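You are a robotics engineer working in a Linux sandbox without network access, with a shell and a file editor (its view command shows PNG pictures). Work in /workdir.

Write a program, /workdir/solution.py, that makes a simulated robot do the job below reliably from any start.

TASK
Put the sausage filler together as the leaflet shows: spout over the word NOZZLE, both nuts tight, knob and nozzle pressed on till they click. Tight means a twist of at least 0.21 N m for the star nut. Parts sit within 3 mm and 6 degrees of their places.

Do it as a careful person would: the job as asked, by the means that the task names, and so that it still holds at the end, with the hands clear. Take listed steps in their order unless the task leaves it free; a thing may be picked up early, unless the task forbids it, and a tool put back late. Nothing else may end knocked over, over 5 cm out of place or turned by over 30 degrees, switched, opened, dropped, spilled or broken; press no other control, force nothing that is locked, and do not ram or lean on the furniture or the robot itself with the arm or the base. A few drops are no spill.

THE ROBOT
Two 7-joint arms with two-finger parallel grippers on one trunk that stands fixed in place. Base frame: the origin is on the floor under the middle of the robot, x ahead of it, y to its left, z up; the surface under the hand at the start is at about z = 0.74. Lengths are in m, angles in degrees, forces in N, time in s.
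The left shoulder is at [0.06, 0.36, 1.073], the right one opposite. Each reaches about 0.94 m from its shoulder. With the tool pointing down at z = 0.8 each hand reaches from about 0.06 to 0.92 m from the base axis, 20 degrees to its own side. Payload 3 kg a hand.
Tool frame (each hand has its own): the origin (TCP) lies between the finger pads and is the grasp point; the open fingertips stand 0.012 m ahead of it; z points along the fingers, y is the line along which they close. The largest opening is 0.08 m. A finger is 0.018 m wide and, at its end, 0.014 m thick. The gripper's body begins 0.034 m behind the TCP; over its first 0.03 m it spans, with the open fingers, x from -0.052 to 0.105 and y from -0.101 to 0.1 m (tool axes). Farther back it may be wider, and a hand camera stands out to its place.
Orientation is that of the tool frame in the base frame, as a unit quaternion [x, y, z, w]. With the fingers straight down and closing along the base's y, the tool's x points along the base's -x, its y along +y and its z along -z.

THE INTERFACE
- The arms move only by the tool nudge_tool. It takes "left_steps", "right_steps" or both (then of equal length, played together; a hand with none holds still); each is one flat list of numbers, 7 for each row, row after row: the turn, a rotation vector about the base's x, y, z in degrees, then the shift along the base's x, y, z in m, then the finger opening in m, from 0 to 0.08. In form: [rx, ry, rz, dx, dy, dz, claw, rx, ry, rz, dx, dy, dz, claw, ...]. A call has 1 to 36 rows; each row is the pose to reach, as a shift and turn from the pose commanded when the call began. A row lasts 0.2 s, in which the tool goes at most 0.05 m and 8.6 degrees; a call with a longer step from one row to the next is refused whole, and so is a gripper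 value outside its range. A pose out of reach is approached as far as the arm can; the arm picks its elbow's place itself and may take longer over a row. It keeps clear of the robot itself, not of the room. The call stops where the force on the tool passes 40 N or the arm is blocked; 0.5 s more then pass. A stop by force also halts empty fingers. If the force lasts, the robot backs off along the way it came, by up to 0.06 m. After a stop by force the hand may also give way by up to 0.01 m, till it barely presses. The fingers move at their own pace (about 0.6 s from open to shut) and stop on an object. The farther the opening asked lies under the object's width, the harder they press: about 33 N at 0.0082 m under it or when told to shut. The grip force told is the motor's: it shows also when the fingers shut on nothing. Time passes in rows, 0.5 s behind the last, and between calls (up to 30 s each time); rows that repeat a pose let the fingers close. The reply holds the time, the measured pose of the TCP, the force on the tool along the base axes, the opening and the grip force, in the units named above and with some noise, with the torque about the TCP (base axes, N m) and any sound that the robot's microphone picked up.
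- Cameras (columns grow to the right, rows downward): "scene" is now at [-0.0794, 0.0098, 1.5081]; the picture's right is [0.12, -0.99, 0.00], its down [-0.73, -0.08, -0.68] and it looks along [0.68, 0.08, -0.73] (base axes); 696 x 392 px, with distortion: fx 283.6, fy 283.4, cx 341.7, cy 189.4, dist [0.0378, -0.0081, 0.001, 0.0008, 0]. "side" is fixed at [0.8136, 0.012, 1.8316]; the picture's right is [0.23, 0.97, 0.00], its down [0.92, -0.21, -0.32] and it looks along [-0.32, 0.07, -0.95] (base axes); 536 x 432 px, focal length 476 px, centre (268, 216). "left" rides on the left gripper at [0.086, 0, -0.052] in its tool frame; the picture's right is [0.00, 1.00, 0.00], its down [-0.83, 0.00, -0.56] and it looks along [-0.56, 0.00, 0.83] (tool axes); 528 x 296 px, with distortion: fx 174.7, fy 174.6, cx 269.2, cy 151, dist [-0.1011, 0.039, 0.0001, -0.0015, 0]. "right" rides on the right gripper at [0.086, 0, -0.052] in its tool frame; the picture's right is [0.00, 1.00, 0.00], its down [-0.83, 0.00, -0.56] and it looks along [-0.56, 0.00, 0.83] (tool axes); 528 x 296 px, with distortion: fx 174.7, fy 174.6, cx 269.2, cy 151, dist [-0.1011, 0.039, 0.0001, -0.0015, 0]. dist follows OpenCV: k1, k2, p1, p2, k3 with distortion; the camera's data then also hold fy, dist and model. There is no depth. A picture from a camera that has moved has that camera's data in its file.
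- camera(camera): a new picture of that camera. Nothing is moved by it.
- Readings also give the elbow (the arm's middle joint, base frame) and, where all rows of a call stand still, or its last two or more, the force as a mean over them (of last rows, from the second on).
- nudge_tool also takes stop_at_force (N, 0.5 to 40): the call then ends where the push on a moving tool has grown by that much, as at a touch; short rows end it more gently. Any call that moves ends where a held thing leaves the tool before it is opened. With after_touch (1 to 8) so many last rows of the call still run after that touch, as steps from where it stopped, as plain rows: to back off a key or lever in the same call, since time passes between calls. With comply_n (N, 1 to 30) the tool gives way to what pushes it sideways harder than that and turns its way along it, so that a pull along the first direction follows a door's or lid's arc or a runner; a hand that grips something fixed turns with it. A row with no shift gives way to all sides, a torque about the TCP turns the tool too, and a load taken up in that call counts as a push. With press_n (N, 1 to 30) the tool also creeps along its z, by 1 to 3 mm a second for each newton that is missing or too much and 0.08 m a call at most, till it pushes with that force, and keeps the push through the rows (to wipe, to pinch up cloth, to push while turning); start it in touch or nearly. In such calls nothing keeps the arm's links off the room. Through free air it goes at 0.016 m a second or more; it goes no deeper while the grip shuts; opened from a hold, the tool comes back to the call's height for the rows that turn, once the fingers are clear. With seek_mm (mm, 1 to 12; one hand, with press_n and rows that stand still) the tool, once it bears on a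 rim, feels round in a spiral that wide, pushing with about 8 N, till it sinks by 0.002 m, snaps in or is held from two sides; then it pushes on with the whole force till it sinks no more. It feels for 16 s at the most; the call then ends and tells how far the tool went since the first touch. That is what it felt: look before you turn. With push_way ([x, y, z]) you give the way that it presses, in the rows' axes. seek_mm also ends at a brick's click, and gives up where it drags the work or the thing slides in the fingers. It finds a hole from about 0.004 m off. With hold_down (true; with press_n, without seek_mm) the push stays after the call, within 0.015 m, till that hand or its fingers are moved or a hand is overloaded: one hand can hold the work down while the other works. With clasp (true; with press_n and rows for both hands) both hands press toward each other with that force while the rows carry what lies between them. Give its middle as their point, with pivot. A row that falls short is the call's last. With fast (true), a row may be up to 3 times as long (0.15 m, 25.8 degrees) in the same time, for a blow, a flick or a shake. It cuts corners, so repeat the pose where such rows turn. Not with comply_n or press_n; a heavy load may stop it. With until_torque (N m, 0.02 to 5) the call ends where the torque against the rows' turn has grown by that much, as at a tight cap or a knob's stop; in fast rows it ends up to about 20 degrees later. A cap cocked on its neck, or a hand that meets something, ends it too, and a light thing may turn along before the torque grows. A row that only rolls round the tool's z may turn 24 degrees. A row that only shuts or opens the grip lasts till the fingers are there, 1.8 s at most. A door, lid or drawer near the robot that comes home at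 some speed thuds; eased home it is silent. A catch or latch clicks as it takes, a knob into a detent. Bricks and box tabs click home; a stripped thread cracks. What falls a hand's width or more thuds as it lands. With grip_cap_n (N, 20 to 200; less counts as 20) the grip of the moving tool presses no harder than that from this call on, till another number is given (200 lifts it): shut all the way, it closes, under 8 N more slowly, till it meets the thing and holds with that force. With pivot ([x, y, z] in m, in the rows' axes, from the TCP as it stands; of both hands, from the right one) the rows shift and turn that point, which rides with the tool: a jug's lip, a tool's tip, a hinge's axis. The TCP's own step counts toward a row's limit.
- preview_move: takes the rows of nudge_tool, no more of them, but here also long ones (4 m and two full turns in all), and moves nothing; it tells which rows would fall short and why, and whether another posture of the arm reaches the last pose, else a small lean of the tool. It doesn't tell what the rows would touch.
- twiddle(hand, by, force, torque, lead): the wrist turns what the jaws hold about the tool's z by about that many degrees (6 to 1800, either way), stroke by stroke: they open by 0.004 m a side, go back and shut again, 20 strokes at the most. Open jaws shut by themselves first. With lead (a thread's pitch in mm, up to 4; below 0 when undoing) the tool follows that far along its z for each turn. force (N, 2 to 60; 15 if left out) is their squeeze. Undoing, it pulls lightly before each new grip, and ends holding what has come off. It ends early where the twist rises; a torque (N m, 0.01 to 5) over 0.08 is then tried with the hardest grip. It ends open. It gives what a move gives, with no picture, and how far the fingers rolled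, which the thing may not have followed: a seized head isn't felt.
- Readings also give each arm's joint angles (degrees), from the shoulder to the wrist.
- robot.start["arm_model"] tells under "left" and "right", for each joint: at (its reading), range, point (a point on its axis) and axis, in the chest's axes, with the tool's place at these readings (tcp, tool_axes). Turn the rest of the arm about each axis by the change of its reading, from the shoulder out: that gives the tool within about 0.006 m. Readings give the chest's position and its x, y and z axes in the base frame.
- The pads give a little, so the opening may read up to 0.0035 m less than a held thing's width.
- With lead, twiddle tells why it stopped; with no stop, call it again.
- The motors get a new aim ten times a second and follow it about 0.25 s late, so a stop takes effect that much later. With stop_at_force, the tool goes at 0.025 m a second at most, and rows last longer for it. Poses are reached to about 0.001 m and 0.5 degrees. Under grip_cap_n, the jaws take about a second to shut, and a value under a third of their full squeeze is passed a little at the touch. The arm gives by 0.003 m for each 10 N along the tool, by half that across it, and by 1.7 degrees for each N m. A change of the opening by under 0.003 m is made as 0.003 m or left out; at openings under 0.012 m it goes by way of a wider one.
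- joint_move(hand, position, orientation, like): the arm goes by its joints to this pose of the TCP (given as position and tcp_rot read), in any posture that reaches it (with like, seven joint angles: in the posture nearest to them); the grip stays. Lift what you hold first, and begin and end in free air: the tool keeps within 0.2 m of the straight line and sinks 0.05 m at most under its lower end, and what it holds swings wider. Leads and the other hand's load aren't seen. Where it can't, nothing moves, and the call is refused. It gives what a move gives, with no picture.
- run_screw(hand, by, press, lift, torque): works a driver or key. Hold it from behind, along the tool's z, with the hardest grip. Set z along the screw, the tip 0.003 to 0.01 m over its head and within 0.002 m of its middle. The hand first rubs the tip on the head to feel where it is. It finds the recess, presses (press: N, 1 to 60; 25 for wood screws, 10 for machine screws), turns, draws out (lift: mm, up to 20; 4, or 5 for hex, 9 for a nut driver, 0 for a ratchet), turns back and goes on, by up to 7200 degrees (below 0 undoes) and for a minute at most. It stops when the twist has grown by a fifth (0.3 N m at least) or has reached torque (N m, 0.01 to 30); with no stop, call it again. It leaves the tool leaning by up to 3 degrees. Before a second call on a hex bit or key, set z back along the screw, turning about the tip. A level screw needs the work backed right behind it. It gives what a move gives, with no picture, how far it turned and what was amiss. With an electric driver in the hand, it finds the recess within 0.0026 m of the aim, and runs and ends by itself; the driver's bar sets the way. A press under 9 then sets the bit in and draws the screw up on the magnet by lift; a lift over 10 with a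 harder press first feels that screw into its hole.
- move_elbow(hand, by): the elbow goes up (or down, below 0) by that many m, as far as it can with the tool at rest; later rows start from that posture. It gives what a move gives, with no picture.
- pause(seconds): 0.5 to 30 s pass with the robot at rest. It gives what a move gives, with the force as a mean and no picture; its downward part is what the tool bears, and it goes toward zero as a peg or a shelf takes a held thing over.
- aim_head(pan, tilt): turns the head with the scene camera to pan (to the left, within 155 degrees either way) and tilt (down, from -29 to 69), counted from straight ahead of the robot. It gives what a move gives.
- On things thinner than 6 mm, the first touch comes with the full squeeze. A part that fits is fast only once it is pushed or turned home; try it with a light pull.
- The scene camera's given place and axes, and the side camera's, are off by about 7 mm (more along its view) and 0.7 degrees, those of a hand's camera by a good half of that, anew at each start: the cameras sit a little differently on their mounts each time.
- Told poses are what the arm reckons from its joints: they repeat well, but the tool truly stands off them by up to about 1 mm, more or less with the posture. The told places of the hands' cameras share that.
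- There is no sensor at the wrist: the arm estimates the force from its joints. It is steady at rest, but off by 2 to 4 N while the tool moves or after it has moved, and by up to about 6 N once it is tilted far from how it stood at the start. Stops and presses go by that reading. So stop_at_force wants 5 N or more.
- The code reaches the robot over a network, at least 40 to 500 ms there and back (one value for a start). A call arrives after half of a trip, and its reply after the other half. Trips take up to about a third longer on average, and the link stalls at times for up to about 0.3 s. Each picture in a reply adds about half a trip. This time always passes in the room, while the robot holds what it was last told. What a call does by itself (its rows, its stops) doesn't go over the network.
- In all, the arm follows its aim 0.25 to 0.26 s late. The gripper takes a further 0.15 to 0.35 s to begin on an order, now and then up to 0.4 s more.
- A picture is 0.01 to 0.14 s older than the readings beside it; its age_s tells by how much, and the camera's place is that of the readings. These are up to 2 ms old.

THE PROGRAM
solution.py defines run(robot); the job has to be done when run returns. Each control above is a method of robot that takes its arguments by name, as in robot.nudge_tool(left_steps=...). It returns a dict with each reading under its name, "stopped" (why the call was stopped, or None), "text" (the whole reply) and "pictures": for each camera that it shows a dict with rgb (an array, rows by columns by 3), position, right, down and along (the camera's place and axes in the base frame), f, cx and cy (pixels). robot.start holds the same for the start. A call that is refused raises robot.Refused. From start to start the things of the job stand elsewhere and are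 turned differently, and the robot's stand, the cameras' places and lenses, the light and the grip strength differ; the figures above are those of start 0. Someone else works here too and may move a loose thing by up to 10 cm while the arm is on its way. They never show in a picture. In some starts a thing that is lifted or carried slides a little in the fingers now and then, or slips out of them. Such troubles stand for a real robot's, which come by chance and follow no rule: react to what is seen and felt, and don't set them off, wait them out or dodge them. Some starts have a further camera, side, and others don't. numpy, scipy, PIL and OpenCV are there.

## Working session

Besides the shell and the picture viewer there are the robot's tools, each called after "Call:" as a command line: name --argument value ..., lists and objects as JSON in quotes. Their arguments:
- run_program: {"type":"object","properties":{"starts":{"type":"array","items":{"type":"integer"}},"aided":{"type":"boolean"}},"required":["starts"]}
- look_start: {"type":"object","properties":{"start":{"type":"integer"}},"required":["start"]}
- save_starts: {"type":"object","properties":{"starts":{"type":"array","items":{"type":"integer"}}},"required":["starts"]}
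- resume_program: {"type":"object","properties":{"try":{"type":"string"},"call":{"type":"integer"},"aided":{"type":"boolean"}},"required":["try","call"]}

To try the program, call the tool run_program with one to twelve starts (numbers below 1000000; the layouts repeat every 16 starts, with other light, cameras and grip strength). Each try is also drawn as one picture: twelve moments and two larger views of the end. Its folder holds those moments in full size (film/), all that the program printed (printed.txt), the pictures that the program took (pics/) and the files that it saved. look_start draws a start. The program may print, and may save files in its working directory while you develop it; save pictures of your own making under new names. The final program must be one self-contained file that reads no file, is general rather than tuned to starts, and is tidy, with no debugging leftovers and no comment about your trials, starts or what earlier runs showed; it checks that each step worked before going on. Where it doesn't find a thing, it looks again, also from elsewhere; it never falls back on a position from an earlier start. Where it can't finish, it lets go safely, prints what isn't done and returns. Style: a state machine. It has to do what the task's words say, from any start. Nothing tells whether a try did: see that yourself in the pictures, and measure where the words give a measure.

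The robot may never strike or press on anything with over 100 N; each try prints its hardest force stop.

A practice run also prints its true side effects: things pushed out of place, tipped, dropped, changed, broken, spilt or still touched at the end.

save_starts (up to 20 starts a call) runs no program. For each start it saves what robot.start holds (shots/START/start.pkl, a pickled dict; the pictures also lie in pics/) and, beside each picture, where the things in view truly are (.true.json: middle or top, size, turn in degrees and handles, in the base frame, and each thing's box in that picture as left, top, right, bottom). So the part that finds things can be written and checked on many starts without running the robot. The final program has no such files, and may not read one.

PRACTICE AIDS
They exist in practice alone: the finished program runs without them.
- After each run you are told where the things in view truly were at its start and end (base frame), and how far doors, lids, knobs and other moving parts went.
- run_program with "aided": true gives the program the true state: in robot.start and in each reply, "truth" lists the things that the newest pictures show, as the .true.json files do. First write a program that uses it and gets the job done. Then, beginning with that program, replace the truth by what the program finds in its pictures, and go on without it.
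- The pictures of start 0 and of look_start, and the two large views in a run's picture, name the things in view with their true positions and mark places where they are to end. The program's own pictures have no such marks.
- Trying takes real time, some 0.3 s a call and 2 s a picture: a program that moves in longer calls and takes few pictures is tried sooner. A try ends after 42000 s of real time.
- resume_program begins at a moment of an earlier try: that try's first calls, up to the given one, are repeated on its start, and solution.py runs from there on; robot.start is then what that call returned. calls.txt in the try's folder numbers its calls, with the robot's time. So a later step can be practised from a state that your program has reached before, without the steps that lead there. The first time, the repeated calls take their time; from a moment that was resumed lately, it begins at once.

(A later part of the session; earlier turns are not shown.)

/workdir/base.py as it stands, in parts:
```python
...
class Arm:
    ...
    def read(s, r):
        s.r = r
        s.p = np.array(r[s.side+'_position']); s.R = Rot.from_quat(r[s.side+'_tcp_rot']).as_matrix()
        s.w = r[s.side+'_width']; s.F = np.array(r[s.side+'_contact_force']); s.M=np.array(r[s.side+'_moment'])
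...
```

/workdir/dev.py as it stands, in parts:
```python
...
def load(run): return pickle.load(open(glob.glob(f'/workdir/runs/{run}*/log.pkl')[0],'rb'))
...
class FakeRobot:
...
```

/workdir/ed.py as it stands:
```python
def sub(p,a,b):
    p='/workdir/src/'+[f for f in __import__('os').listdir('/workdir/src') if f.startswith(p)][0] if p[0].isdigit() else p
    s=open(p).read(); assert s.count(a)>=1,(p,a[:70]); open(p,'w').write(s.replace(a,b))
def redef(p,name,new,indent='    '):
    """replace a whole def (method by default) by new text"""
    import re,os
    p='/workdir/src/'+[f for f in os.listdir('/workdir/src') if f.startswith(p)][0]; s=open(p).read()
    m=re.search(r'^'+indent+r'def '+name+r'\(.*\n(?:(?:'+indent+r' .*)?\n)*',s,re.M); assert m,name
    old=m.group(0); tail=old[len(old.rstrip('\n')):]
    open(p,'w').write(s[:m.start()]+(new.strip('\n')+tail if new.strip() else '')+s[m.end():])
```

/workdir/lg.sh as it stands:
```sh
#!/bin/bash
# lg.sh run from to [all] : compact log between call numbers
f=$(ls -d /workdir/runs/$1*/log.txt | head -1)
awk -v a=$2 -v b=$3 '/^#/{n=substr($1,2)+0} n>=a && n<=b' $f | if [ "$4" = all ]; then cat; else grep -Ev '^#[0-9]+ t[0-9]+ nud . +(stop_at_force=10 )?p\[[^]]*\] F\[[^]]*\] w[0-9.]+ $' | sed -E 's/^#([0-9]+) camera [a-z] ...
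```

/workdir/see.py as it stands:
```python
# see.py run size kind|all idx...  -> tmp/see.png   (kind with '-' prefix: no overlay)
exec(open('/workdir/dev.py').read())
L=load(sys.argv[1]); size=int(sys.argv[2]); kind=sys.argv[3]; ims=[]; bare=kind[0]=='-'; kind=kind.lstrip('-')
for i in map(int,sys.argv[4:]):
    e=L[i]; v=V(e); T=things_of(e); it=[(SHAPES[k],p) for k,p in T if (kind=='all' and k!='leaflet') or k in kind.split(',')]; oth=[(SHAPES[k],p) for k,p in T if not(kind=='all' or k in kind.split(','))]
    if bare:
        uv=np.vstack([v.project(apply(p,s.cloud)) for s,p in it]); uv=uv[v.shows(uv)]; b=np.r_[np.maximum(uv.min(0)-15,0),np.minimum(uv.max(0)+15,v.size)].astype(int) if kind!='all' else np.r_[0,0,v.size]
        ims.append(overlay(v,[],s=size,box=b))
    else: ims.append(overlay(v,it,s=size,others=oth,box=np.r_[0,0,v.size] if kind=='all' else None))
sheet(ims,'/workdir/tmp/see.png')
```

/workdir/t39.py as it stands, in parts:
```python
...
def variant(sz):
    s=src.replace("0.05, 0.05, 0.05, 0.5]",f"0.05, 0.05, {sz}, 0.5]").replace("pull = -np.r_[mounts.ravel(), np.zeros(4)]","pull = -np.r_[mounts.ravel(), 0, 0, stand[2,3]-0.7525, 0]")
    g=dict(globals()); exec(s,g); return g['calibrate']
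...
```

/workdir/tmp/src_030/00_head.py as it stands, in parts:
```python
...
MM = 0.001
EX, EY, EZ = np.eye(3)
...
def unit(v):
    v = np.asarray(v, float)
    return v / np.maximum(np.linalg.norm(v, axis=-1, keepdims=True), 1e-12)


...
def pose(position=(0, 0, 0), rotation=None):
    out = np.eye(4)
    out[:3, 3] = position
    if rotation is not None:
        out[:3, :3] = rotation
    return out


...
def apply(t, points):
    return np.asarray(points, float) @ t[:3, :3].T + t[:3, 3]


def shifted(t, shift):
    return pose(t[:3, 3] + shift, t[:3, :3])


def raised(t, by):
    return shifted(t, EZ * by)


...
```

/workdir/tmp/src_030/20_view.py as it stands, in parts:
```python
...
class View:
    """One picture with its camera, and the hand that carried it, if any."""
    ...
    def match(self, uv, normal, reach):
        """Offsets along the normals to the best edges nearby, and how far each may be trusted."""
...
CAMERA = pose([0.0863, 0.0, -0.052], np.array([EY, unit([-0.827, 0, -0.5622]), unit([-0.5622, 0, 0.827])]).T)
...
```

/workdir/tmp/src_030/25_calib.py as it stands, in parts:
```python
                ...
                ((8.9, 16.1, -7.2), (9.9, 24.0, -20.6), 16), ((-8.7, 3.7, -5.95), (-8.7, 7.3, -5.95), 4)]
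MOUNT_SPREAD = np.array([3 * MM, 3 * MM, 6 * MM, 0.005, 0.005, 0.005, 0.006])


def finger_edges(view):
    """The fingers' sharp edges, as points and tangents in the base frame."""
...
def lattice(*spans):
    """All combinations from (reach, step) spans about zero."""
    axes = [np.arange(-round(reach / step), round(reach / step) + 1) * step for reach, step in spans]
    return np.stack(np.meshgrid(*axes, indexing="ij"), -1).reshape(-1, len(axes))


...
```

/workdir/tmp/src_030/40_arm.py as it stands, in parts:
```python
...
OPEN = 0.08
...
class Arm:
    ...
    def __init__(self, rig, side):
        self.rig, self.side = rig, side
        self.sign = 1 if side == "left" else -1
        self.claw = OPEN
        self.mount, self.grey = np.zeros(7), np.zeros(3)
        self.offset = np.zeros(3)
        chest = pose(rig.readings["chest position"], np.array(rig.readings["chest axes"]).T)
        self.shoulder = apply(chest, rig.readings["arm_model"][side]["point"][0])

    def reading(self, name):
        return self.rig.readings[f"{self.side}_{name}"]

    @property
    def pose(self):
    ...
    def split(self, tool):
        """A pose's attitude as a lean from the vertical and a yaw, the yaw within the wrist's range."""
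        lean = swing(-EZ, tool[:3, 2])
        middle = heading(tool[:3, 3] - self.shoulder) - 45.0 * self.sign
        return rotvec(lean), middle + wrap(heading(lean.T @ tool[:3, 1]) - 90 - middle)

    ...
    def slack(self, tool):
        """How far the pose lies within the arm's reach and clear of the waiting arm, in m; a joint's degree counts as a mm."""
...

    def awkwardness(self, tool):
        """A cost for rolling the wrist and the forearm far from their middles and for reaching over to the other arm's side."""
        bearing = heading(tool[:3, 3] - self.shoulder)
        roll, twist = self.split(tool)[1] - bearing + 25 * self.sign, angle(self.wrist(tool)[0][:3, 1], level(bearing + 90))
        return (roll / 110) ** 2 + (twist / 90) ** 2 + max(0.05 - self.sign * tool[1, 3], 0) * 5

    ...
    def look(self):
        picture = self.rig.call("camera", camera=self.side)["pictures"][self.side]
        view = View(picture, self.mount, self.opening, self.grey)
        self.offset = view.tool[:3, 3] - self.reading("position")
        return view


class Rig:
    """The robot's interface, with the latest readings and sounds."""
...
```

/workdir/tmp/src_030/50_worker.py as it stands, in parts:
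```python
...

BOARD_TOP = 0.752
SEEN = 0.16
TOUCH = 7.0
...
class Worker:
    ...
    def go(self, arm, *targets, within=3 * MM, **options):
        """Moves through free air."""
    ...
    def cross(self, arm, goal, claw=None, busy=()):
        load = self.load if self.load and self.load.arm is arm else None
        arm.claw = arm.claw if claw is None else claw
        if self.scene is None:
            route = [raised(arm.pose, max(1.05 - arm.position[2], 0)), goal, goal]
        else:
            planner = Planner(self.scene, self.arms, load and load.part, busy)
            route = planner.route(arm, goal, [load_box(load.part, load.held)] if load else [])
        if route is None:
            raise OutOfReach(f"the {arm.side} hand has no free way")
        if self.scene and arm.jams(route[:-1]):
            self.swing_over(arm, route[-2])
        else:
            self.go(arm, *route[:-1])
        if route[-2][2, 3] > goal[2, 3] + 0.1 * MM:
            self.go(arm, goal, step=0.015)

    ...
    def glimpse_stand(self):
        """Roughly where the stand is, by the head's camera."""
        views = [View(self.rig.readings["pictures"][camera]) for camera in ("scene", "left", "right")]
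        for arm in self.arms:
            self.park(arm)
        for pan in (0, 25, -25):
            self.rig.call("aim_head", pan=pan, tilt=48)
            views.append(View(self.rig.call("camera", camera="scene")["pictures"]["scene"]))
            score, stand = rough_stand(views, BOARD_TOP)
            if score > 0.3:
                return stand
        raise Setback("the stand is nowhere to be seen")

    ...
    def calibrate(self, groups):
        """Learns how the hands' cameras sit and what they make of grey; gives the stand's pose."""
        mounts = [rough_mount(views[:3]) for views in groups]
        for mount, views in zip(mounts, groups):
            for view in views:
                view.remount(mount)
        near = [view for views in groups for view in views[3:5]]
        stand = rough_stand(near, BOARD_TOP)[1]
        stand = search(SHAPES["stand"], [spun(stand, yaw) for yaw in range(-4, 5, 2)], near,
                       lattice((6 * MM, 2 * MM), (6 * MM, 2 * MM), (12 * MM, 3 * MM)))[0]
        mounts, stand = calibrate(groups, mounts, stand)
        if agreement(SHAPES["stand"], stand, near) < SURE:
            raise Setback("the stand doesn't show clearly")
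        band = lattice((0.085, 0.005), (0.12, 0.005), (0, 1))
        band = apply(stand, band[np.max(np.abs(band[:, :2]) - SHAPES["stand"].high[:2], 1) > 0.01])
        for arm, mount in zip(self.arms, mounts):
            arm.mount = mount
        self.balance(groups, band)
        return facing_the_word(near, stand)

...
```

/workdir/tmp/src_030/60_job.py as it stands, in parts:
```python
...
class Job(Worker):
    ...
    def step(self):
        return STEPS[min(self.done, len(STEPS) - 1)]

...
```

```bash
cd /workdir && export OMP_NUM_THREADS=1 && python3 - <<'E'
from ed import *
sub('25','''MOUNT_SPREAD = np.array([3 * MM, 3 * MM, 6 * MM, 0.005, 0.005, 0.005, 0.006])
''','''MOUNT_SPREAD = np.array([3 * MM, 3 * MM, 6 * MM, 0.005, 0.005, 0.005, 0.006])
# The table's height and the board's thickness.
BOARD_TOP = 0.74 + 12.5 * MM
''')
sub('25',"0.05, 0.05, 0.05, 0.5]","0.05, 0.05, 0.3 * MM, 0.5]")
sub('25',"pull = -np.r_[mounts.ravel(), np.zeros(4)]","pull = -np.r_[mounts.ravel(), 0, 0, stand[2, 3] - BOARD_TOP, 0]")
sub('50',"BOARD_TOP = 0.752\n","")
sub('50',"lattice((6 * MM, 2 * MM), (6 * MM, 2 * MM), (12 * MM, 3 * MM)))[0]","lattice((8 * MM, MM), (8 * MM, MM), (0, 1)))[0]")
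sub('40','''        self.shoulder = apply(chest, rig.readings["arm_model"][side]["point"][0])
''','''        self.shoulder = apply(chest, rig.readings["arm_model"][side]["point"][0])
        # A camera may be told to stand farther along its view than its usual place.
        usual = self.pose @ CAMERA
        ahead = (rig.readings["pictures"][side]["position"][2] - usual[2, 3]) / usual[2, 2]
        self.ahead = ahead if abs(ahead) > 0.8 * MM else 0.0
''')
sub('40','''        view = View(picture, self.mount, self.opening, self.grey)
''','''        position = picture["position"] - self.ahead * np.array(picture["along"])
        view = View({**picture, "position": position}, self.mount, self.opening, self.grey)
''')
sub('40','''    def awkwardness(self, tool):''','''    def within_reach(self, tool):
        """The pose, drawn toward the middle of the arm's range as far as it has to be."""
        inward = unit((self.shoulder + 0.45 * EX - tool[:3, 3]) * (1, 1, 0))
        tools = [shifted(tool, inward * by) for by in np.arange(0, 0.2, 0.01)]
        return next((near for near in tools if self.slack(near) > 0.025), tools[-1])

    def awkwardness(self, tool):''')
sub('50','''        views = [View(self.rig.readings["pictures"][camera]) for camera in ("scene", "left", "right")]
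''','''        views = [View(self.rig.robot.start["pictures"][camera]) for camera in ("scene", "left", "right")]
''')
sub('50','''                if self.scene is None:
                    self.go(arm, tool, claw=opening)
                else:
                    self.cross(arm, raised(tool, 0.03), OPEN)
''','''                if self.scene is None:
                    self.go(arm, arm.within_reach(tool), claw=opening)
                else:
                    self.cross(arm, arm.within_reach(raised(tool, 0.03)), OPEN)
''')
E
python3 - <<'E'
exec(open('/workdir/dev.py').read())
for k in range(16):
    rig=Rig(FakeRobot(k)); print(k,[round(float((rig.readings["pictures"][a.side]["position"][2]-(a.pose@CAMERA)[2,3])/(a.pose@CAMERA)[2,2]*1e3),2) for a in rig.arms],end='; ')
E
python3 sm.py 030_start20; python3 sm.py 030_start21; python3 sm.py 030_start18
```

```text
0 [0.45, -0.24]; 1 [0.03, 0.24]; 2 [-0.24, 0.33]; 3 [-0.33, 0.48]; 4 [-0.0, -0.24]; 5 [-0.12, 0.12]; 6 [0.24, 0.36]; 7 [-0.31, -0.09]; 8 [-0.12, -0.0]; 9 [-0.27, 0.36]; 10 [-0.33, 0.52]; 11 [-0.24, 0.24]; 12 [-0.0, 0.33]; 13 [-0.48, 0.12]; 14 [-0.36, 0.24]; 15 [-0.12, 0.48]; 030_start20 SEARCH:head SEARCH:bar SEARCH:bush SEARCH:nozzle SHOVE:nozzle SEARCH:nozzle SHOVE:nozzle SEARCH:nozzle SHOVE:nozzle SEARCH:nozzle | 0:head/l room38 L(0.31 z-0.2 yaw-0.8) PINCH | 1:ring/l room42 L(0.31 z1.2) | 2:barrel/l room26 L(0.25 z0.6) | 3:plunger/l room50 L(0.44 z1.3) | 4:bar/r room33 L(0.27 z16.2) | 4:bar/r room16 lean11 !!the bar doesn't come up RECOVER SEARCH:bar SEARCH:bar SEARCH:bar GIVE_UP
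030_start21 SEARCH:bar SEARCH:nut SEARCH:nozzle | 0:head/l room50 !!the fingers met something on their way to the head RECOVER SEARCH:head | 0:head/r room50 !!the fingers didn't shut on the head RECOVER SEARCH:head | 0:head/l room50 !!the head slipped out of the fingers RECOVER SEARCH:head | 0:head/r room40 seek AIM seek AIM seek AIM SET_DOWN SEARCH:head | 0:head/r room50 FORCE#323 <thud> !!the head slipped out of the fingers RECOVER SEARCH:head | 0:head/l room36 !!the fingers met something on their way to the head RECOVER SEARCH:head | 0:head/r room50 FORCE#386 seek AIM seek AIM SET_DOWN SEARCH:head | 0:head/l room50 seek AIM seek AIM seek AIM SET_DOWN SEARCH:head | 0:head/l room46 !!the fingers met something on their way to the head RECOVER SEARCH:head | 0:head/r room39 seek L(0.27 z1.6 yaw2.8) PINCH | 1:ring/l room39 FORCE#629 !!the fingers didn't shut on the ring RECOVER SEARCH:ring | 1:ring/r room22 SEARCH:ring | 1:ring/r room22 SEARCH:ring | 1:ring/r room22 SEARCH:ring | 1:ring/r room23 SEARCH:ring | 1:ring/r room24 SEARCH:ring | 1:ring/r room24 SEARCH:ring | 1:ring/r room18 SEARCH:ring | 1:ring/r room24 SEARCH:ring | 1:ring/r room24 SEARCH:ring | 1:ring/r room24 SEARCH:ring | 1:ring/r room24 SEARCH:ring | 1:ring/r room24 SEARCH:ring | 1:ring/r room24 L(0.28 z0.2) | 2:barrel/l room50 L(0.23 z1.5) | 3:plunger/l room50 lean1 L(0.32 z2.2) PRESS L(0.33 z0.4) | 4:bar/r room50 L(0.22 z15.6) | 4:bar/r room16 lean10 L(0.22 z0.3) | 5:bush/r room9 seek L(0.29 z1.2) | 6:nut/r room7 SEARCH:nut | 6:nut/r room8 SEARCH:nut | 6:nut/r room9 L(0.29 z5.3) SCREW | 7:nut/r/relay room46 SEARCH:nut | 7:nut/l/relay room26 SET_DOWN SEARCH:nut | 7:nut/l/relay room37 lean15 SET_DOWN SEARCH:nut | 7:nut/l room50 L(0.29 z8.5) SCREW | 8:knob/r room50 <snap> L(0.31 z-0.7) | 9:nozzle/r/relay room10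 !!the nozzle doesn't come up RECOVER SEARCH:nozzle | 9:nozzle/r/relay room16 !!the nozzle slipped out of the fingers RECOVER SEARCH:nozzle | 9:nozzle/r/relay room49 SET_DOWN SEARCH:nozzle | 9:nozzle/l room29 lean31 seek L(0.19 z9.) | 9:nozzle/r room8 lean21 seek FORCE#1756 L(0.31 z7.5) | 9:nozzle/r room6 lean30 seek L(0.19 z10.3) | 9:nozzle/r room8 lean24 SET_DOWN SEARCH:nozzle | 9:nozzle/l room42 lean30 FORCE#1900 L(0.06 z-3.2) SEARCH:nozzle | 9:nozzle/r room14 lean30 SEARCH:nozzle | 9:nozzle/r room14 lean31 !!the fingers met something on their way to the nozzle RECOVER SEARCH:nozzle | 9:nozzle/l room14 lean31 !!the fingers met something on their way to the nozzle RECOVER SEARCH:nozzle | 9:nozzle/r room14 lean31 SEARCH:nozzle | 9:nozzle/r room13 lean30 !!the fingers met something on their way to the nozzle RECOVER SEARCH:nozzle | 9:nozzle/l room14 lean30 !!the fingers met something on their way to the nozzle RECOVER SEARCH:nozzle | 9:nozzle/r room14 lean30 !!the fingers met something on their way to the nozzle RECOVER SEARCH:nozzle | 9:nozzle/r/relay room13 SET_DOWN SEARCH:nozzle | 9:nozzle/l room14 lean30 !!the fingers met something on their way to the nozzle RECOVER GIVE_UP
030_start18 SEARCH:bush SEARCH:nozzle | 0:head/l room50 L(0.30 z-0.3 yaw0.1) PINCH | 1:ring/l room33 L(0.33 z1.2) | 2:barrel/l room21 <thud> !!the barrel slipped out of the fingers RECOVER SEARCH:barrel <thud> SEARCH:barrel SEARCH:barrel | 2:barrel/r/relay room50 lean52 SEARCH:barrel SEARCH:barrel | 2:barrel/r/relay room50 lean52 oor#571 !!the right hand can't reach that far RECOVER !!the right hand has no free way RECOVER !!the right hand has no free way RECOVER !!the right hand has no free way RECOVER !!the right hand has no free way RECOVER !!the right hand has no free way RECOVER !!the right hand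 has no free way RECOVER !!the right hand has no free way RECOVER !!the right hand has no free way RECOVER !!the right hand has no free way RECOVER !!the right hand has no free way RECOVER !!the right hand has no free way RECOVER GIVE_UP
```

```bash
cd /workdir && grep -n "== " runs/030_start20/log.txt | tail -22 | head -12; n=$(grep "== PLAN step4" runs/030_start20/log.txt | head -1 | awk '{print $NF}'); ./lg.sh 030_start20 $n $((n+85)) | cut -c1-170
```

```text
335:== INSERT step2 barrel
347:== CHECK step2 barrel
357:== PLAN step3 after call 271
358:== PICK step3 plunger left direct=True cost3.9 room50 lean0 w10
376:== AIM step3 plunger
399:== INSERT step3 plunger
419:== CHECK step3 plunger
430:== PLAN step4 after call 322
431:== PICK step4 bar right direct=True cost7.9 room33 lean0 w36
449:== AIM step4 bar
473:== INSERT step4 bar
483:== CHECK step4 bar
[84] stand True [0.52, 0.52] [645.8 -20.4 750.5] yaw-0.2 
 locate plunger 0.44 off [-0.1 1.4 1.3] ax[-0. -0.007 1.] yaw0.1 3
 check PLAN 
== PLAN step4 after call 322
== PICK step4 bar right direct=True cost7.9 room33 lean0 w36
#324 t623 nud r p[666.1 -279.7 912.9] F[-1.5, 0.2, 2.2] w0.0549 
#325 t625 nud r p[669.6 -336. 878.4] F[-1.5, 0.8, 2.5] w0.0549 
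[85] follow bar [0.72, 0.72] [671.2 -301.5 763.9] yaw-0.1 
#327 t627 nud r p[670. -335.1 839.2] F[0.1, 0.3, 2.2] w0.0549 
[86] follow bar [0.61, 0.65] [671. -301.6 763.9] yaw-0.1 
#329 t629 nud r p[669.7 -336.6 803.5] F[-1.7, 0.2, 2.0] w0.0549 
[87] follow bar [0.45, 0.48] [670.6 -301.9 763.9] yaw-0.1 
#331 t631 nud r sf=10 p[669.7 -335.6 804.7] F[-1.2, -0.3, 0.9] w0.0549 
#332 t632 nud r sf=10 p[670.3 -337. 803.2] F[0.1, -0.2, 2.1] w0.0549 
#333 t635 nud r sf=7.0 p[670.5 -334.8 780.] F[-1.2, 0.0, 2.1] w0.0549 
#334 t637 nud r p[670.4 -334.9 780.] F[-2.5, -0.2, 3.6] w0.036 
#335 t640 nud r sf=11 p[669.9 -335.4 819.3] F[0.3, 0.7, -2.5] w0.036 
[88] load 0.67 [34.3 -0.1 13.8] ax[-0.007 0.001 -1.] yaw89.9 
== AIM step4 bar
#338 t647 nud r p[699.4 -44.1 1004.7] F[0.3, -0.2, -1.9] w0.036 
#339 t649 nud r p[704.7 13.6 1004.8] F[-0.7, 0.2, -1.7] w0.036 
#340 t650 nud r p[705.2 14.4 1000.3] F[-1.2, 0.4, -2.0] w0.036 
[89] load 0.62 [34.5 -0. 13.9] ax[-0.004 0.001 -1.] yaw89.9 
 stand True [0.45, 0.34] [644.3 -20.1 750.5] yaw-1.2 
 stand True [0.45, 0.42] [644.3 -20.1 750.5] yaw-1.4 
 base [644.3 -20.1 750.5] yaw-1.4
#342 t653 nud r p[644.3 15.2 1001.3] F[-0.2, 0.1, -0.9] w0.036 
#343 t654 nud r sf=10 p[644.6 15.4 996.1] F[0.1, -0.3, -1.1] w0.036 
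#344 t655 nud r sf=10 p[644.5 15.4 996.2] F[0.1, -0.2, -1.0] w0.036 
[90] load 0.64 [34.5 -0. 13.9] ax[-0.002 0.002 -1.] yaw90.0 
 stand False [0.0, 0.0] [644.3 -20.1 750.5] yaw-1.4 
 stand True [0.45, 0.42] [644.3 -20.1 750.5] yaw-1.4 
 base [644.3 -20.1 750.5] yaw-1.4
#346 t658 nud r sf=10 p[644. 14.7 990.3] F[0.1, 0.3, -1.0] w0.036 
#347 t659 nud r sf=10 p[644.2 16. 990.2] F[-0.1, -0.2, -0.4] w0.036 
[91] load 0.64 [34.5 -0. 13.9] ax[-0.002 0.003 -1.] yaw89.9 
 stand False [0.0, 0.09] [644.3 -20.1 750.5] yaw-1.4 
 stand True [0.45, 0.43] [644.3 -20.1 750.6] yaw-1.4 
 base [644.3 -20.1 750.6] yaw-1.4
== INSERT step4 bar
#349 t661 nud r sf=10 p[645.5 15.7 989.7] F[-0.5, -0.3, -1.6] w0.036 
#350 t662 nud r sf=10 p[644.1 14.6 989.5] F[-0.2, 0.2, -0.9] w0.036 
#351 t665 nud r sf=7.0 p[644.2 15.4 955.9] F[-1.4, -0.4, -0.7] w0.036 
#352 t670 nud r sf=7.0 p[644.8 15.3 936.5] F[-0.6, 0.8, -2.0] w0.036 TOUCH
 left 12.3 [0.7 -0.2]
[92] load 0.68 [35.4 0. 7.7] ax[-0.172 0. -0.985] yaw90.0 
#354 t672 nud r p[644.9 15.2 936.9] F[-0.4, -0.1, 2.7] w0.049 
#355 t675 nud r sf=12 p[644.4 15.7 981.8] F[-0.1, 0.0, 1.3] w0.049 
== CHECK step4 bar
[93]
#358 t678 nud r p[643.3 -37.7 1032.7] F[-0.3, 0.6, 2.2] w0.08 
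[94]
#361 t683 nud r p[628.1 -21. 1031.8] F[-0.9, 0.0, 1.2] w0.08 
[95] stand True [0.54, 0.54] [645.5 -20.8 750.6] yaw-0.1 
 locate bar 0.27 off [0.2 -0.4 16.2] ax[0.009 0.184 0.983] yaw180.0 3
 check PLAN 
== PLAN step4 after call 362
== PICK step4 bar right direct=True cost6.9 room16 lean11 w36
#364 t689 nud r p[644.5 16.9 1034.5] F[-1.7, -0.9, 3.3] w0.0549 
[96] follow bar [0.66, 0.66] [645.9 -21.7 926.1] ax[0.019 0.182 0.983] yaw179.7 
#366 t691 nud r p[645.3 17. 994.6] F[0.5, -0.4, 2.4] w0.0549 
[97] follow bar [0.67, 0.67] [645.7 -21.6 926.1] ax[0.028 0.181 0.983] yaw179.7 
#368 t693 nud r p[645.3 16.2 959.6] F[0.3, 1.0, 1.6] w0.0549 
[98] follow bar [0.72, 0.73] [645.6 -21.3 926.6] ax[0.021 0.189 0.982] yaw179.8 
#370 t694 nud r sf=10 p[645.3 16.1 959.7] F[-0.6, 0.9, 1.6] w0.0549 
#371 t696 nud r sf=10 p[645.2 17.2 960.2] F[0.5, 0.0, 3.0] w0.0549 
#372 t699 nud r sf=7.0 p[645.8 16.9 935.2] F[-0.5, 1.1, 1.6] w0.0549 
#373 t700 nud r p[645. 16.9 935.3] F[-0.4, 1.4, 2.0] w0.036 
#374 t702 nud r sf=11 p[644.8 16.9 935.3] F[-2.5, 0.0, 2.0] w0.036 TOUCH
#375 t703 nud r sf=6 p[644.8 16.9 935.3] F[-1.7, 0.5, 2.0] w0.036 TOUCH
#376 t704 nud r p[644.8 16.9 935.3] F[-5.2, -1.0, 2.3] w0.036 
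#377 t706 nud r p[644.8 16.9 935.3] F[-0.7, 0.5, 2.0] w0.049 
#378 t710 nud r sf=12 p[645.3 17. 980.3] F[0.0, 0.9, 1.0] w0.049 
!! SETBACK the bar doesn't come up
== RECOVER step4 bar
#379 t712 nud r sf=15 p[645.4 16.7 1026.] F[-0.1, 0.7, 1.4] w0.049 
== PLAN step4 after call 379
== SEARCH step4 bar
#381 t716 nud r p[637.3 -33.6 1047.6] F[-1.5, 0.8, 1.7] w0.08 
[99]
#384 t720 nud r p[628.5 10.4 1044.6] F[0.4, 1.2, 3.0] w0.08 
[100]
#387 t726 nud r p[628.1 -19.1 1047.4] F[-0.5, -0.5, 2.1] w0.08 
[101] closely bar False 0.04 [645.8 -21.3 925.8] ax[-0.011 0.18 0.984] yaw-179.9 
#390 t732 nud r p[619.3 -579.1 1070.6] F[-0.4, 0.9, 1.6] w0.08 
#392 t736 nud l p[587.3 318.3 1044.6] F[-2.6, -0.8, -0.8] w0.0794 
[102]
#395 t740 nud l p[637.3 311.3 1041.2] F[-2.2, -0.9, -0.8] w0.0794 
[103]
#398 t745 nud l p[551.1 294.9 1042.1] F[-3.5, -1.8, 1.2] w0.0794 
[104]
#401 t749 nud l p[653.7 71.7 1044.] F[-3.4, -0.6, 0.6] w0.0794 
[105]
#404 t752 nud l p[531.7 58.9 1024.6] F[-1.2, -0.4, -1.7] w0.0794 
[106]
#407 t755 nud l p[522.4 98.3 1056.2] F[-2.7, -1.2, 0.4] w0.0794 
```

```bash
cd /workdir && export OMP_NUM_THREADS=1 && python3 see.py 030_start20 780 all 89 91 92 98
```

```text
(no output)
```

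View /workdir/tmp/see.png

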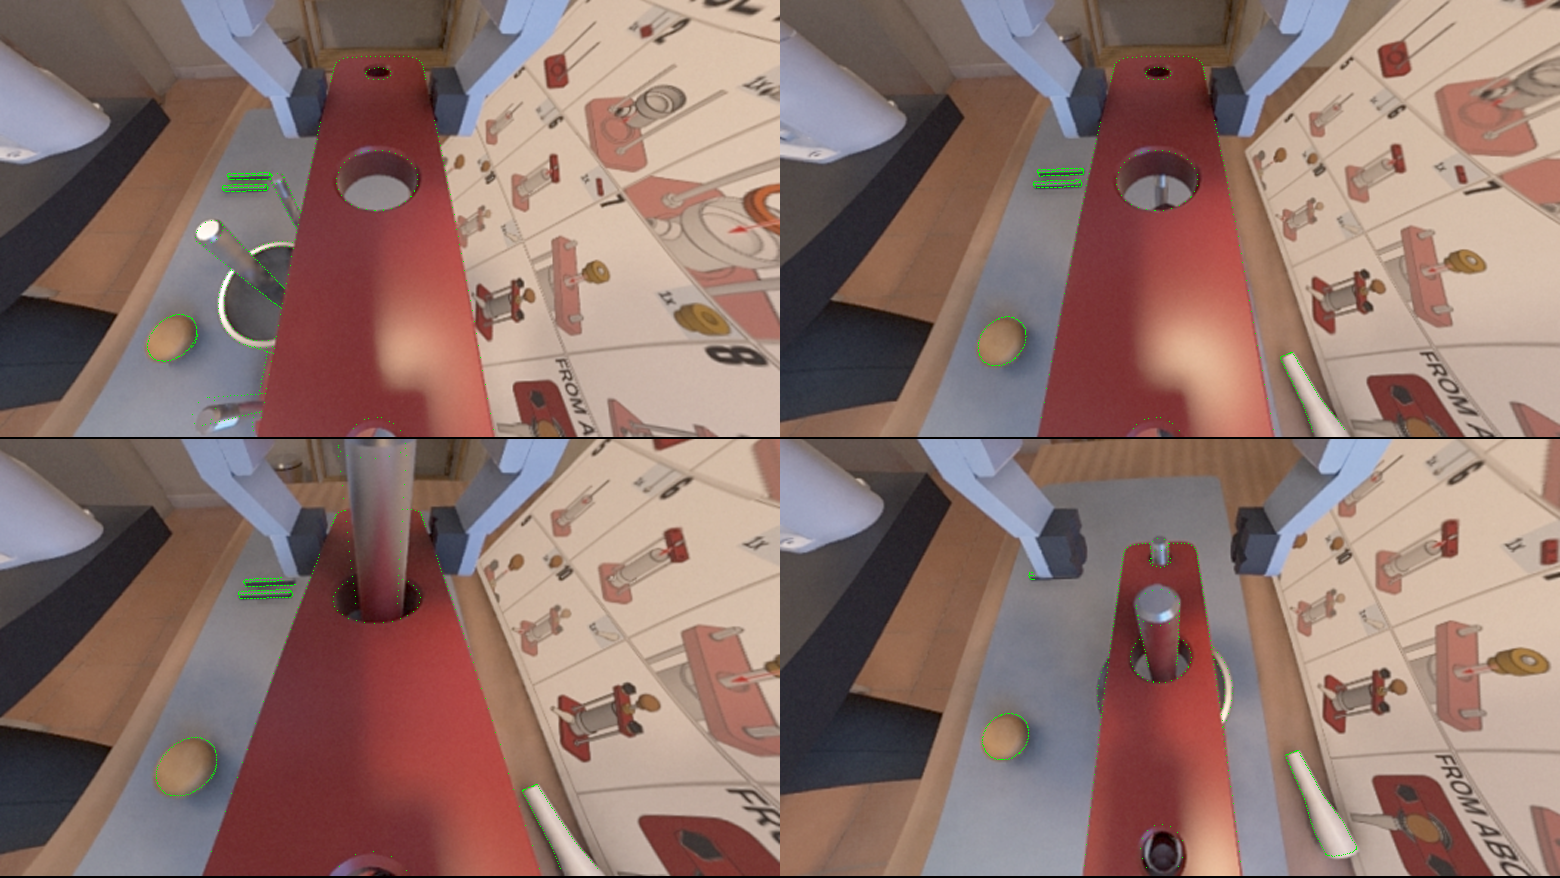

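```bash
cd /workdir && n=$(grep "== PLAN step2" runs/030_start18/log.txt | head -1 | awk '{print $NF}'); ./lg.sh 030_start18 $n $((n+32)) all | cut -c1-230; grep -h -B14 "left the tool" runs/030_start{16,17,21,24,25}/log.txt | grep -E "^==|left the tool|nud . +p" | cut -c1-200 | tail -50
```

```text
#148 camera right [40]
 stand True [0.47, 0.47] [494.8 -69.1 753.1] yaw0.3 
 locate ring 0.33 off [1. 0.6 1.2] ax[-0.006 -0.007 1.] yaw0.3 3
 check PLAN 
== PLAN step2 after call 148
== PICK step2 barrel left direct=True cost4.5 room21 lean0 w60
#150 t280 nud r p[619. -580.9 1070.2] F[-0.1, -2.6, -0.3] w0.0799 
#152 t284 nud l p[437.1 346.6 951.8] F[1.3, 1.1, 0.4] w0.0795 
#153 camera left [41]
 follow barrel [0.49, 0.49] [437.5 347.1 753.3] yaw-0.4 
#154 t286 nud l p[438.1 346.4 911.] F[-1.1, 0.8, 0.6] w0.0795 
#155 camera left [42]
 follow barrel [0.41, 0.42] [437.2 346.9 753.3] yaw0.2 
#156 t288 nud l p[438.6 346.5 875.5] F[1.9, 1.2, -0.4] w0.0795 
#157 camera left [43]
 follow barrel [0.34, 0.35] [437. 347.2 753.3] yaw-0.5 
#158 t289 nud l sf=10 p[437.5 346.5 877.] F[1.7, 1.0, -0.7] w0.0795 
#159 t290 nud l sf=10 p[437.5 345.3 876.] F[1.4, 1.4, -0.3] w0.0795 
#160 t293 nud l sf=7.0 p[437.5 346.6 851.6] F[-0.3, -0.6, -0.1] w0.0795 
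#161 t295 nud l p[437.4 346.6 851.6] F[-0.2, -1.0, -0.1] w0.0587 
#162 t298 nud l sf=11 p[437.4 346.8 891.] F[-1.3, -0.1, -2.8] w0.0587 
#163 camera left [44]
 load 0.57 [-1.7 -0.3 99.3] ax[0.003 0.003 -1.] yaw150.1 
== AIM step2 barrel
#165 t300 nud l p[437.4 347.3 1035.3] F[0.1, -0.9, -1.0] w0.0237 heard: thud | the held thing left the tool; the commanded pose is now the measured one
!! SETBACK the barrel slipped out of the fingers
== RECOVER step2 barrel
== PLAN step2 after call 165
== SEARCH step2 barrel
#167 t304 nud l p[464.3 331.6 944.4] F[-0.2, 1.2, 0.9] w0.0799 heard: thud
#168 camera left [45]
#170 t307 nud l p[393.7 347.4 947.6] F[0.7, 0.5, 1.4] w0.0799 
#171 t308 nud l p[392.5 346.4 940.2] F[0.3, 1.4, 0.2] w0.0799 
#172 camera left [46]
#174 t312 nud l p[416.3 385.6 941.1] F[-0.5, -0.7, 0.1] w0.0799 
#175 camera left [47]
#177 t316 nud l p[461.6 386.2 940.9] F[-0.2, 1.3, 0.6] w0.0799 
#178 camera left [48]
 closely barrel False 0.07 [438.3 347. 753.4] ax[-0.002 0.002 1.] yaw-0.3 
#180 t325 nud l p[437.8 270. 1046.3] F[1.6, 0.6, 0.3] w0.0799 
#179 t337 nud l  p[463.3  85.9 908.7] F[0.5, 0.3, 0.5] w0.0802  
#181 t338 nud l  p[462.9  85.7 874.5] F[0.1, 0.5, 0.9] w0.0802  
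#186 t346 nud l  p[463.5  85.4 849.2] F[-0.4, 0.0, 0.1] w0.0589  
#187 t349 nud l stop_at_force=11 p[463.3  85.7 889.4] F[0.2, 0.6, -0.1] w0.0369  stopped in row 10 (left hand): the held thing left the tool; the commanded pose is now the measured one
== PICK step3 plunger left direct=True cost3.6 room50 lean0 w10
#255 t453 nud l  p[ 483.3  321.1 1011.2] F[0.3, 0.1, 0.4] w0.0293  
#257 t455 nud l  p[484.3 320.8 970.8] F[-0.5, 0.6, 0.5] w0.0293  
#259 t457 nud l  p[484.3 321.5 935.2] F[0.2, 0.8, -0.4] w0.0293  
#264 t464 nud l  p[484.2 321.7 910.1] F[0.2, 0.2, 0.0] w0.0099  
#265 t467 nud l stop_at_force=11 p[484.  321.7 950.4] F[-0.1, 0.4, 0.1] w0.0  stopped in row 10 (left hand): the held thing left the tool; the commanded pose is now the measured one
#291 t504 nud l  p[484.9 320.2 970.6] F[0.7, 1.5, 1.2] w0.0293  
#293 t506 nud l  p[484.4 321.2 935.5] F[0.7, 1.2, 0.6] w0.0293  
#298 t515 nud l  p[484.8 320.6 911.3] F[-0.3, 1.5, 0.7] w0.0099  
== AIM step3 plunger
#302 t521 nud l  p[ 613.2  164.2 1116.5] F[0.0, 0.0, 0.4] w0.0  heard: thud | stopped in row 9 (left hand): the held thing left the tool; the commanded pose is now the measured one
== PICK step0 head left direct=True cost8.7 room50 lean0 w5
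#183 t343 nud l  p[522.7 149.8 945. ] F[-1.1, 0.0, -0.3] w0.0238  
#185 t345 nud l  p[523.8 149.9 855.7] F[-1.4, -0.3, -2.0] w0.0238  
#187 t347 nud l  p[523.2 149.  821.2] F[0.0, 0.3, -0.8] w0.0238  
#192 t355 nud l  p[524.3 147.7 798.1] F[0.7, 1.6, 2.6] w0.0048  
#193 t358 nud l stop_at_force=11 p[523.5 147.3 835.3] F[-0.8, 0.8, -2.5] w0.0  stopped in row 10 (left hand): the held thing left the tool; the commanded pose is now the measured one
#316 t602 nud r  p[523.8 126.  856. ] F[-1.3, -1.8, 0.2] w0.0238  
#318 t604 nud r  p[524.4 126.4 821.2] F[-2.2, -1.2, 1.4] w0.0238  
#323 t612 nud r  p[524.4 125.5 797.9] F[-1.2, -0.3, 0.8] w0.0048  stopped in row 2 (right hand): the force on the tool passed its limit at 40 N (the readings are from after the stop); the commanded po
== AIM step0 head
#327 t617 nud r  p[525.4 125.4 977.1] F[-1.7, -0.8, 0.2] w0.0  heard: thud | stopped in row 5 (right hand): the held thing left the tool; the commanded pose is now the measured one
== PICK step9 nozzle right direct=False cost10.4 room16 lean0 w24
#1558 t3204 nud r  p[ 430.7 -307.7  866.2] F[-2.2, -1.5, -1.7] w0.0428  
#1560 t3206 nud r  p[ 431.5 -308.   826.6] F[-1.7, -1.0, -1.2] w0.0428  
#1562 t3208 nud r  p[ 432.  -307.8  793. ] F[-1.7, -1.5, -0.4] w0.0428  
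#1567 t3216 nud r  p[ 431.1 -311.2  768.9] F[-6.5, -9.2, 1.9] w0.0151  
#1568 t3219 nud r stop_at_force=11 p[ 433.1 -308.4  809.3] F[-1.7, -0.6, -1.7] w0.0  stopped in row 10 (right hand): the held thing left the tool; the commanded pose is now the measured one
#112 t186 nud l  p[375.7 232.2 835. ] F[0.6, -0.4, 0.6] w0.0259  
#114 t188 nud l  p[376.2 231.7 799.9] F[0.8, -0.4, 0.1] w0.0259  
#119 t195 nud l  p[376.1 231.5 774.7] F[0.0, -0.2, -0.4] w0.0067  
== AIM step1 ring
#123 t201 nud l  p[459.5  31.9 982.2] F[1.1, -0.9, 0.7] w0.0  heard: thud | stopped in row 13 (left hand): the held thing left the tool; the commanded pose is now the measured one
== INSERT step1 ring
#241 t402 nud r stop_at_force=7.0 p[519.2  29.4 827. ] F[-3.3, -0.7, 3.7] w0.0  stopped in row 7 (right hand): the held thing left the tool; the commanded pose is now the measured one
== PICK step3 plunger left direct=True cost4.6 room50 lean15 w10
#291 t480 nud l  p[ 329.8  351.  1012.1] F[0.9, 0.2, -0.8] w0.0288  
#293 t482 nud l  p[331.  350.7 971.9] F[-0.8, -0.9, 0.9] w0.0288  
#295 t483 nud l  p[330.6 350.5 938. ] F[1.0, -0.2, -0.9] w0.0288  
#300 t491 nud l  p[331.1 350.9 912.9] F[0.9, -0.6, -0.2] w0.0094  
#301 t492 nud l stop_at_force=11 p[330.7 350.5 940.5] F[1.5, 0.4, -0.4] w0.0  stopped in row 7 (left hand): the held thing left the tool; the commanded pose is now the measured one
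#141 t296 nud l  p[580.5 401.2 911.7] F[1.6, 0.3, 0.6] w0.0787  
#143 t299 nud l  p[580.2 400.7 877.2] F[0.3, 0.2, -1.0] w0.0787  
#148 t308 nud l  p[580.2 401.1 851.5] F[-0.5, 1.1, -0.3] w0.0592  
== AIM step2 barrel
#152 t314 nud l  p[ 579.7  401.2 1020.2] F[0.1, 0.2, 0.7] w0.008  stopped in row 4 (left hand): the held thing left the tool; the commanded pose is now the measured one
```

```bash
cd /workdir && export OMP_NUM_THREADS=1 && cat > t43.py <<'E'
# parts found elsewhere without having been handled
import glob,re,numpy as np
for d in sorted(glob.glob('runs/02[345]*')+glob.glob('runs/030*')):
    pos={}; handled=set(); state=''; prev=''
    for l in open(d+'/log.txt'):
        m=re.match(r'== (\w+) step(\d+) ?(\w*)',l)
        if m:
            if m.group(1) in('PICK','SHOVE'): prev=m.group(1)+m.group(2)+m.group(3)
            state=m.groups()
        m=re.match(r'  (stock|closely) (\w+) (True|False) [^\[]*\[([^\]]*)\]',l)
        if l.startswith('  load') or 'left the tool' in l or (state and state[0]=='SHOVE'): handled.add(state[2])
        if m:
            k=m.group(2); p=np.array(m.group(4).split(),float)
            if m.group(1)=='stock': pos.setdefault(k,[]).append(p)
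            elif m.group(3)=='True' and k in pos and k not in handled:
                i=np.argmin([np.linalg.norm(q-p) for q in pos[k]]); dd=np.linalg.norm((pos[k][i]-p)[:2])
                if dd>12: print(d[5:],k,'moved',round(dd),'found in step',state[1],'after',prev)
                pos[k][i]=p
E
python3 t43.py
```

```text
023_start0 head moved 55 found in step 0 after PICK0head
024_start6 barrel moved 104 found in step 0 after 
025_start12 bush moved 83 found in step 5 after PICK5bush
025_start13 barrel moved 105 found in step 0 after 
025_start14 barrel moved 105 found in step 0 after 
025_start6 barrel moved 104 found in step 0 after 
030_start17 head moved 61 found in step 0 after PICK0head
030_start18 bush moved 24 found in step 0 after 
030_start19 head moved 82 found in step 0 after PICK0head
030_start25 knob moved 75 found in step 8 after PICK8knob
```

```bash
cd /workdir && export OMP_NUM_THREADS=1 && ./lg.sh 030_start18 535 600 | cut -c1-250 | head -40; tail -5 runs/030_start18/joints.txt; grep -n "closely barrel" runs/030_start18/log.txt
```

```text
#535 t864 nud l p[620.3 579.7 1069.7] F[0.8, -0.2, -1.4] w0.0799 
#537 t867 nud r p[437.6 -409.9 1047.1] F[0.4, -0.6, -1.7] w0.0799 
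[151]
#540 t870 nud r p[487.5 -402.7 1044.6] F[-0.4, -0.7, 0.1] w0.0799 
[152]
#543 t876 nud r p[402.5 -386.1 1044.7] F[0.8, -0.4, 0.3] w0.0799 
[153]
#546 t879 nud r p[504. -163.3 1046.7] F[-0.9, -1.7, 0.5] w0.0799 
[154]
#549 t882 nud r p[381.5 -150. 1028.1] F[-0.8, -0.4, 0.3] w0.0799 
[155]
#552 t885 nud r p[373.8 -189.4 1059.6] F[1.1, -1.0, -0.6] w0.0799 
[156] stand True [0.51, 0.51] [495.6 -69.1 753.4] yaw0.1 
#555 t893 nud r p[235.5 -282.3 947.4] F[-1.9, -1.0, 0.5] w0.0799 
#556 t894 nud r p[236.6 -281. 944.4] F[0.1, 0.8, 0.2] w0.0799 
[157]
#559 t899 nud r p[135.8 -160.3 947.2] F[-0.6, -1.7, 0.2] w0.0799 
#560 t900 nud r p[136.6 -159.3 942.7] F[0.9, 0.2, 0.4] w0.0799 
[158] closely barrel True 0.16 [130.9 -177.6 771.2] ax[-0.002 -1. 0.] yaw61.0 
== PLAN step2 after call 561
== SEARCH step2 barrel
#563 t904 nud r p[130.6 -201.1 941.9] F[1.0, 1.3, 0.0] w0.0799 
[159]
#566 t907 nud r p[10.4 -221.6 1012.5] F[1.3, 0.0, -1.2] w0.0799 
[160] closely barrel True 0.2 [36.8 -238.3 771.2] ax[-0.982 -0.189 -0.] yaw162.0 
== PLAN step2 after call 567
== PICK step2 barrel right direct=False cost11.5 room50 lean52 w60
#569 t914 nud r p[-59. -257.3 951.] F[3.6, -0.2, 0.2] w0.0799 
[161] follow barrel [0.29, 0.28] [36.7 -236.1 771.2] ax[-0.982 -0.188 -0.] yaw151.1 
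#571 t917 nud r p[-58.9 -255.5 862.4] F[0.9, -1.3, -1.8] w0.0799 right hand out of reach, approached as far as the arm can: row 5 (row 5: the arm would meet the robot's body; short by 0.011 
!! SETBACK the right hand can't reach that far
== RECOVER step2 barrel
#572 t920 nud r sf=15 p[-58.5 -255.6 908.3] F[2.8, -0.7, -2.2] w0.0799 
== PLAN step2 after call 572
!! SETBACK the right hand has no free way
== RECOVER step2 barrel
#573 t922 nud r sf=15 p[-58.6 -255.4 953.1] F[2.3, -0.3, -1.6] w0.0799 
== PLAN step2 after call 573
!! SETBACK the right hand has no free way
== RECOVER step2 barrel
wall 2 1007 cpu 105
wall 2 1007 cpu 105
wall 2 1008 cpu 105
wall 2 1008 cpu 105
wall 2 1008 cpu 105
240:  closely barrel False 0.07 [438.3 347.  753.4] ax[-0.002  0.002  1.   ] yaw-0.3 
273:  closely barrel False 0.15 [ 131.7 -243.2  766.8] ax[-0.008  0.997  0.077] yaw-96.0 
310:  closely barrel False 0.13 [208.9 -17.2 771.4] ax[-0.014 -0.999 -0.038] yaw-131.6 
325:  closely barrel False 0.06 [495.8 -69.2 753.3] ax[-0.  0.  1.] yaw0.0 
363:  closely barrel False 0.09 [206.3  -9.  764.7] ax[ 0.036 -0.995  0.091] yaw95.5 
395:  closely barrel False 0.13 [ 212.7 -244.2  779.9] ax[-0.038 -0.991 -0.13 ] yaw-93.3 
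410:  closely barrel False 0.08 [495.7 -69.  753.3] ax[-0.  0.  1.] yaw0.1 
444:  closely barrel True 0.25 [ 131.4 -272.9  771.2] ax[-0.005  1.    -0.   ] yaw61.4 
454:  closely barrel False 0.21 [ 130.6 -272.9  771.2] ax[-0.003  1.     0.   ] yaw-118.7 
492:  closely barrel False 0.09 [207.1 -37.4 766.6] ax[ 0.018 -0.999  0.05 ] yaw115.8 
526:  closely barrel True 0.16 [ 130.9 -177.6  771.2] ax[-0.002 -1.     0.   ] yaw61.0 
533:  closely barrel True 0.2 [  36.8 -238.3  771.2] ax[-0.982 -0.189 -0.   ] yaw162.0 
```

```bash
cd /workdir && export OMP_NUM_THREADS=1 && ls runs/030_start18/ runs/030_start18/film | head -40; python3 -c "
import json;print([ (t['name'],t['centre'],t.get('size')) for t in json.load(open('shots/2/pics/000_scene.true.json'))['things']])"
```

```text
runs/030_start18/:
calls.txt
film
film.png
joints.txt
log.pkl
log.txt
pics
printed.txt
snap.pkl
solution.py

runs/030_start18/film:
00_0s.png
01_31s.png
02_78s.png
03_103s.png
04_150s.png
05_209s.png
06_295s.png
07_412s.png
08_579s.png
09_680s.png
10_800s.png
11_928s.png
[('outlet head', [0.499, 0.15, 0.775], [0.069, 0.047, 0.09]), ('sealing ring', [0.345, 0.15, 0.762], [0.06, 0.06, 0.005]), ('filler barrel', [0.438, 0.346, 0.804], [0.06, 0.06, 0.105]), ('plunger', [0.349, 0.297, 0.835], [0.052, 0.052, 0.167]), ('cross bar', [0.52, -0.35, 0.772], [0.14, 0.036, 0.012]), ('guide bush', [0.611, -0.383, 0.754], [0.028, 0.028, 0.02]), ('star nut', [0.349, -0.212, 0.763], [0.032, 0.03, 0.022]), ('star nut', [0.412, -0.386, 0.763], [0.032, 0.03, 0.022]), ('plunger knob', [0.533, -0.235, 0.767], [0.044, 0.044, 0.03]), ('filling nozzle', [0.438, -0.251, 0.763], [0.026, 0.026, 0.085]), ('leaflet', [0.737, -0.107, 0.873], [0.42, 0.193, 0.265]), ('filler stand', [0.495, -0.07, 0.846], [0.18, 0.11, 0.188]), ('grey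 chopping board', [0.435, -0.07, 0.753], [0.86, 0.32, 0.026])]
```

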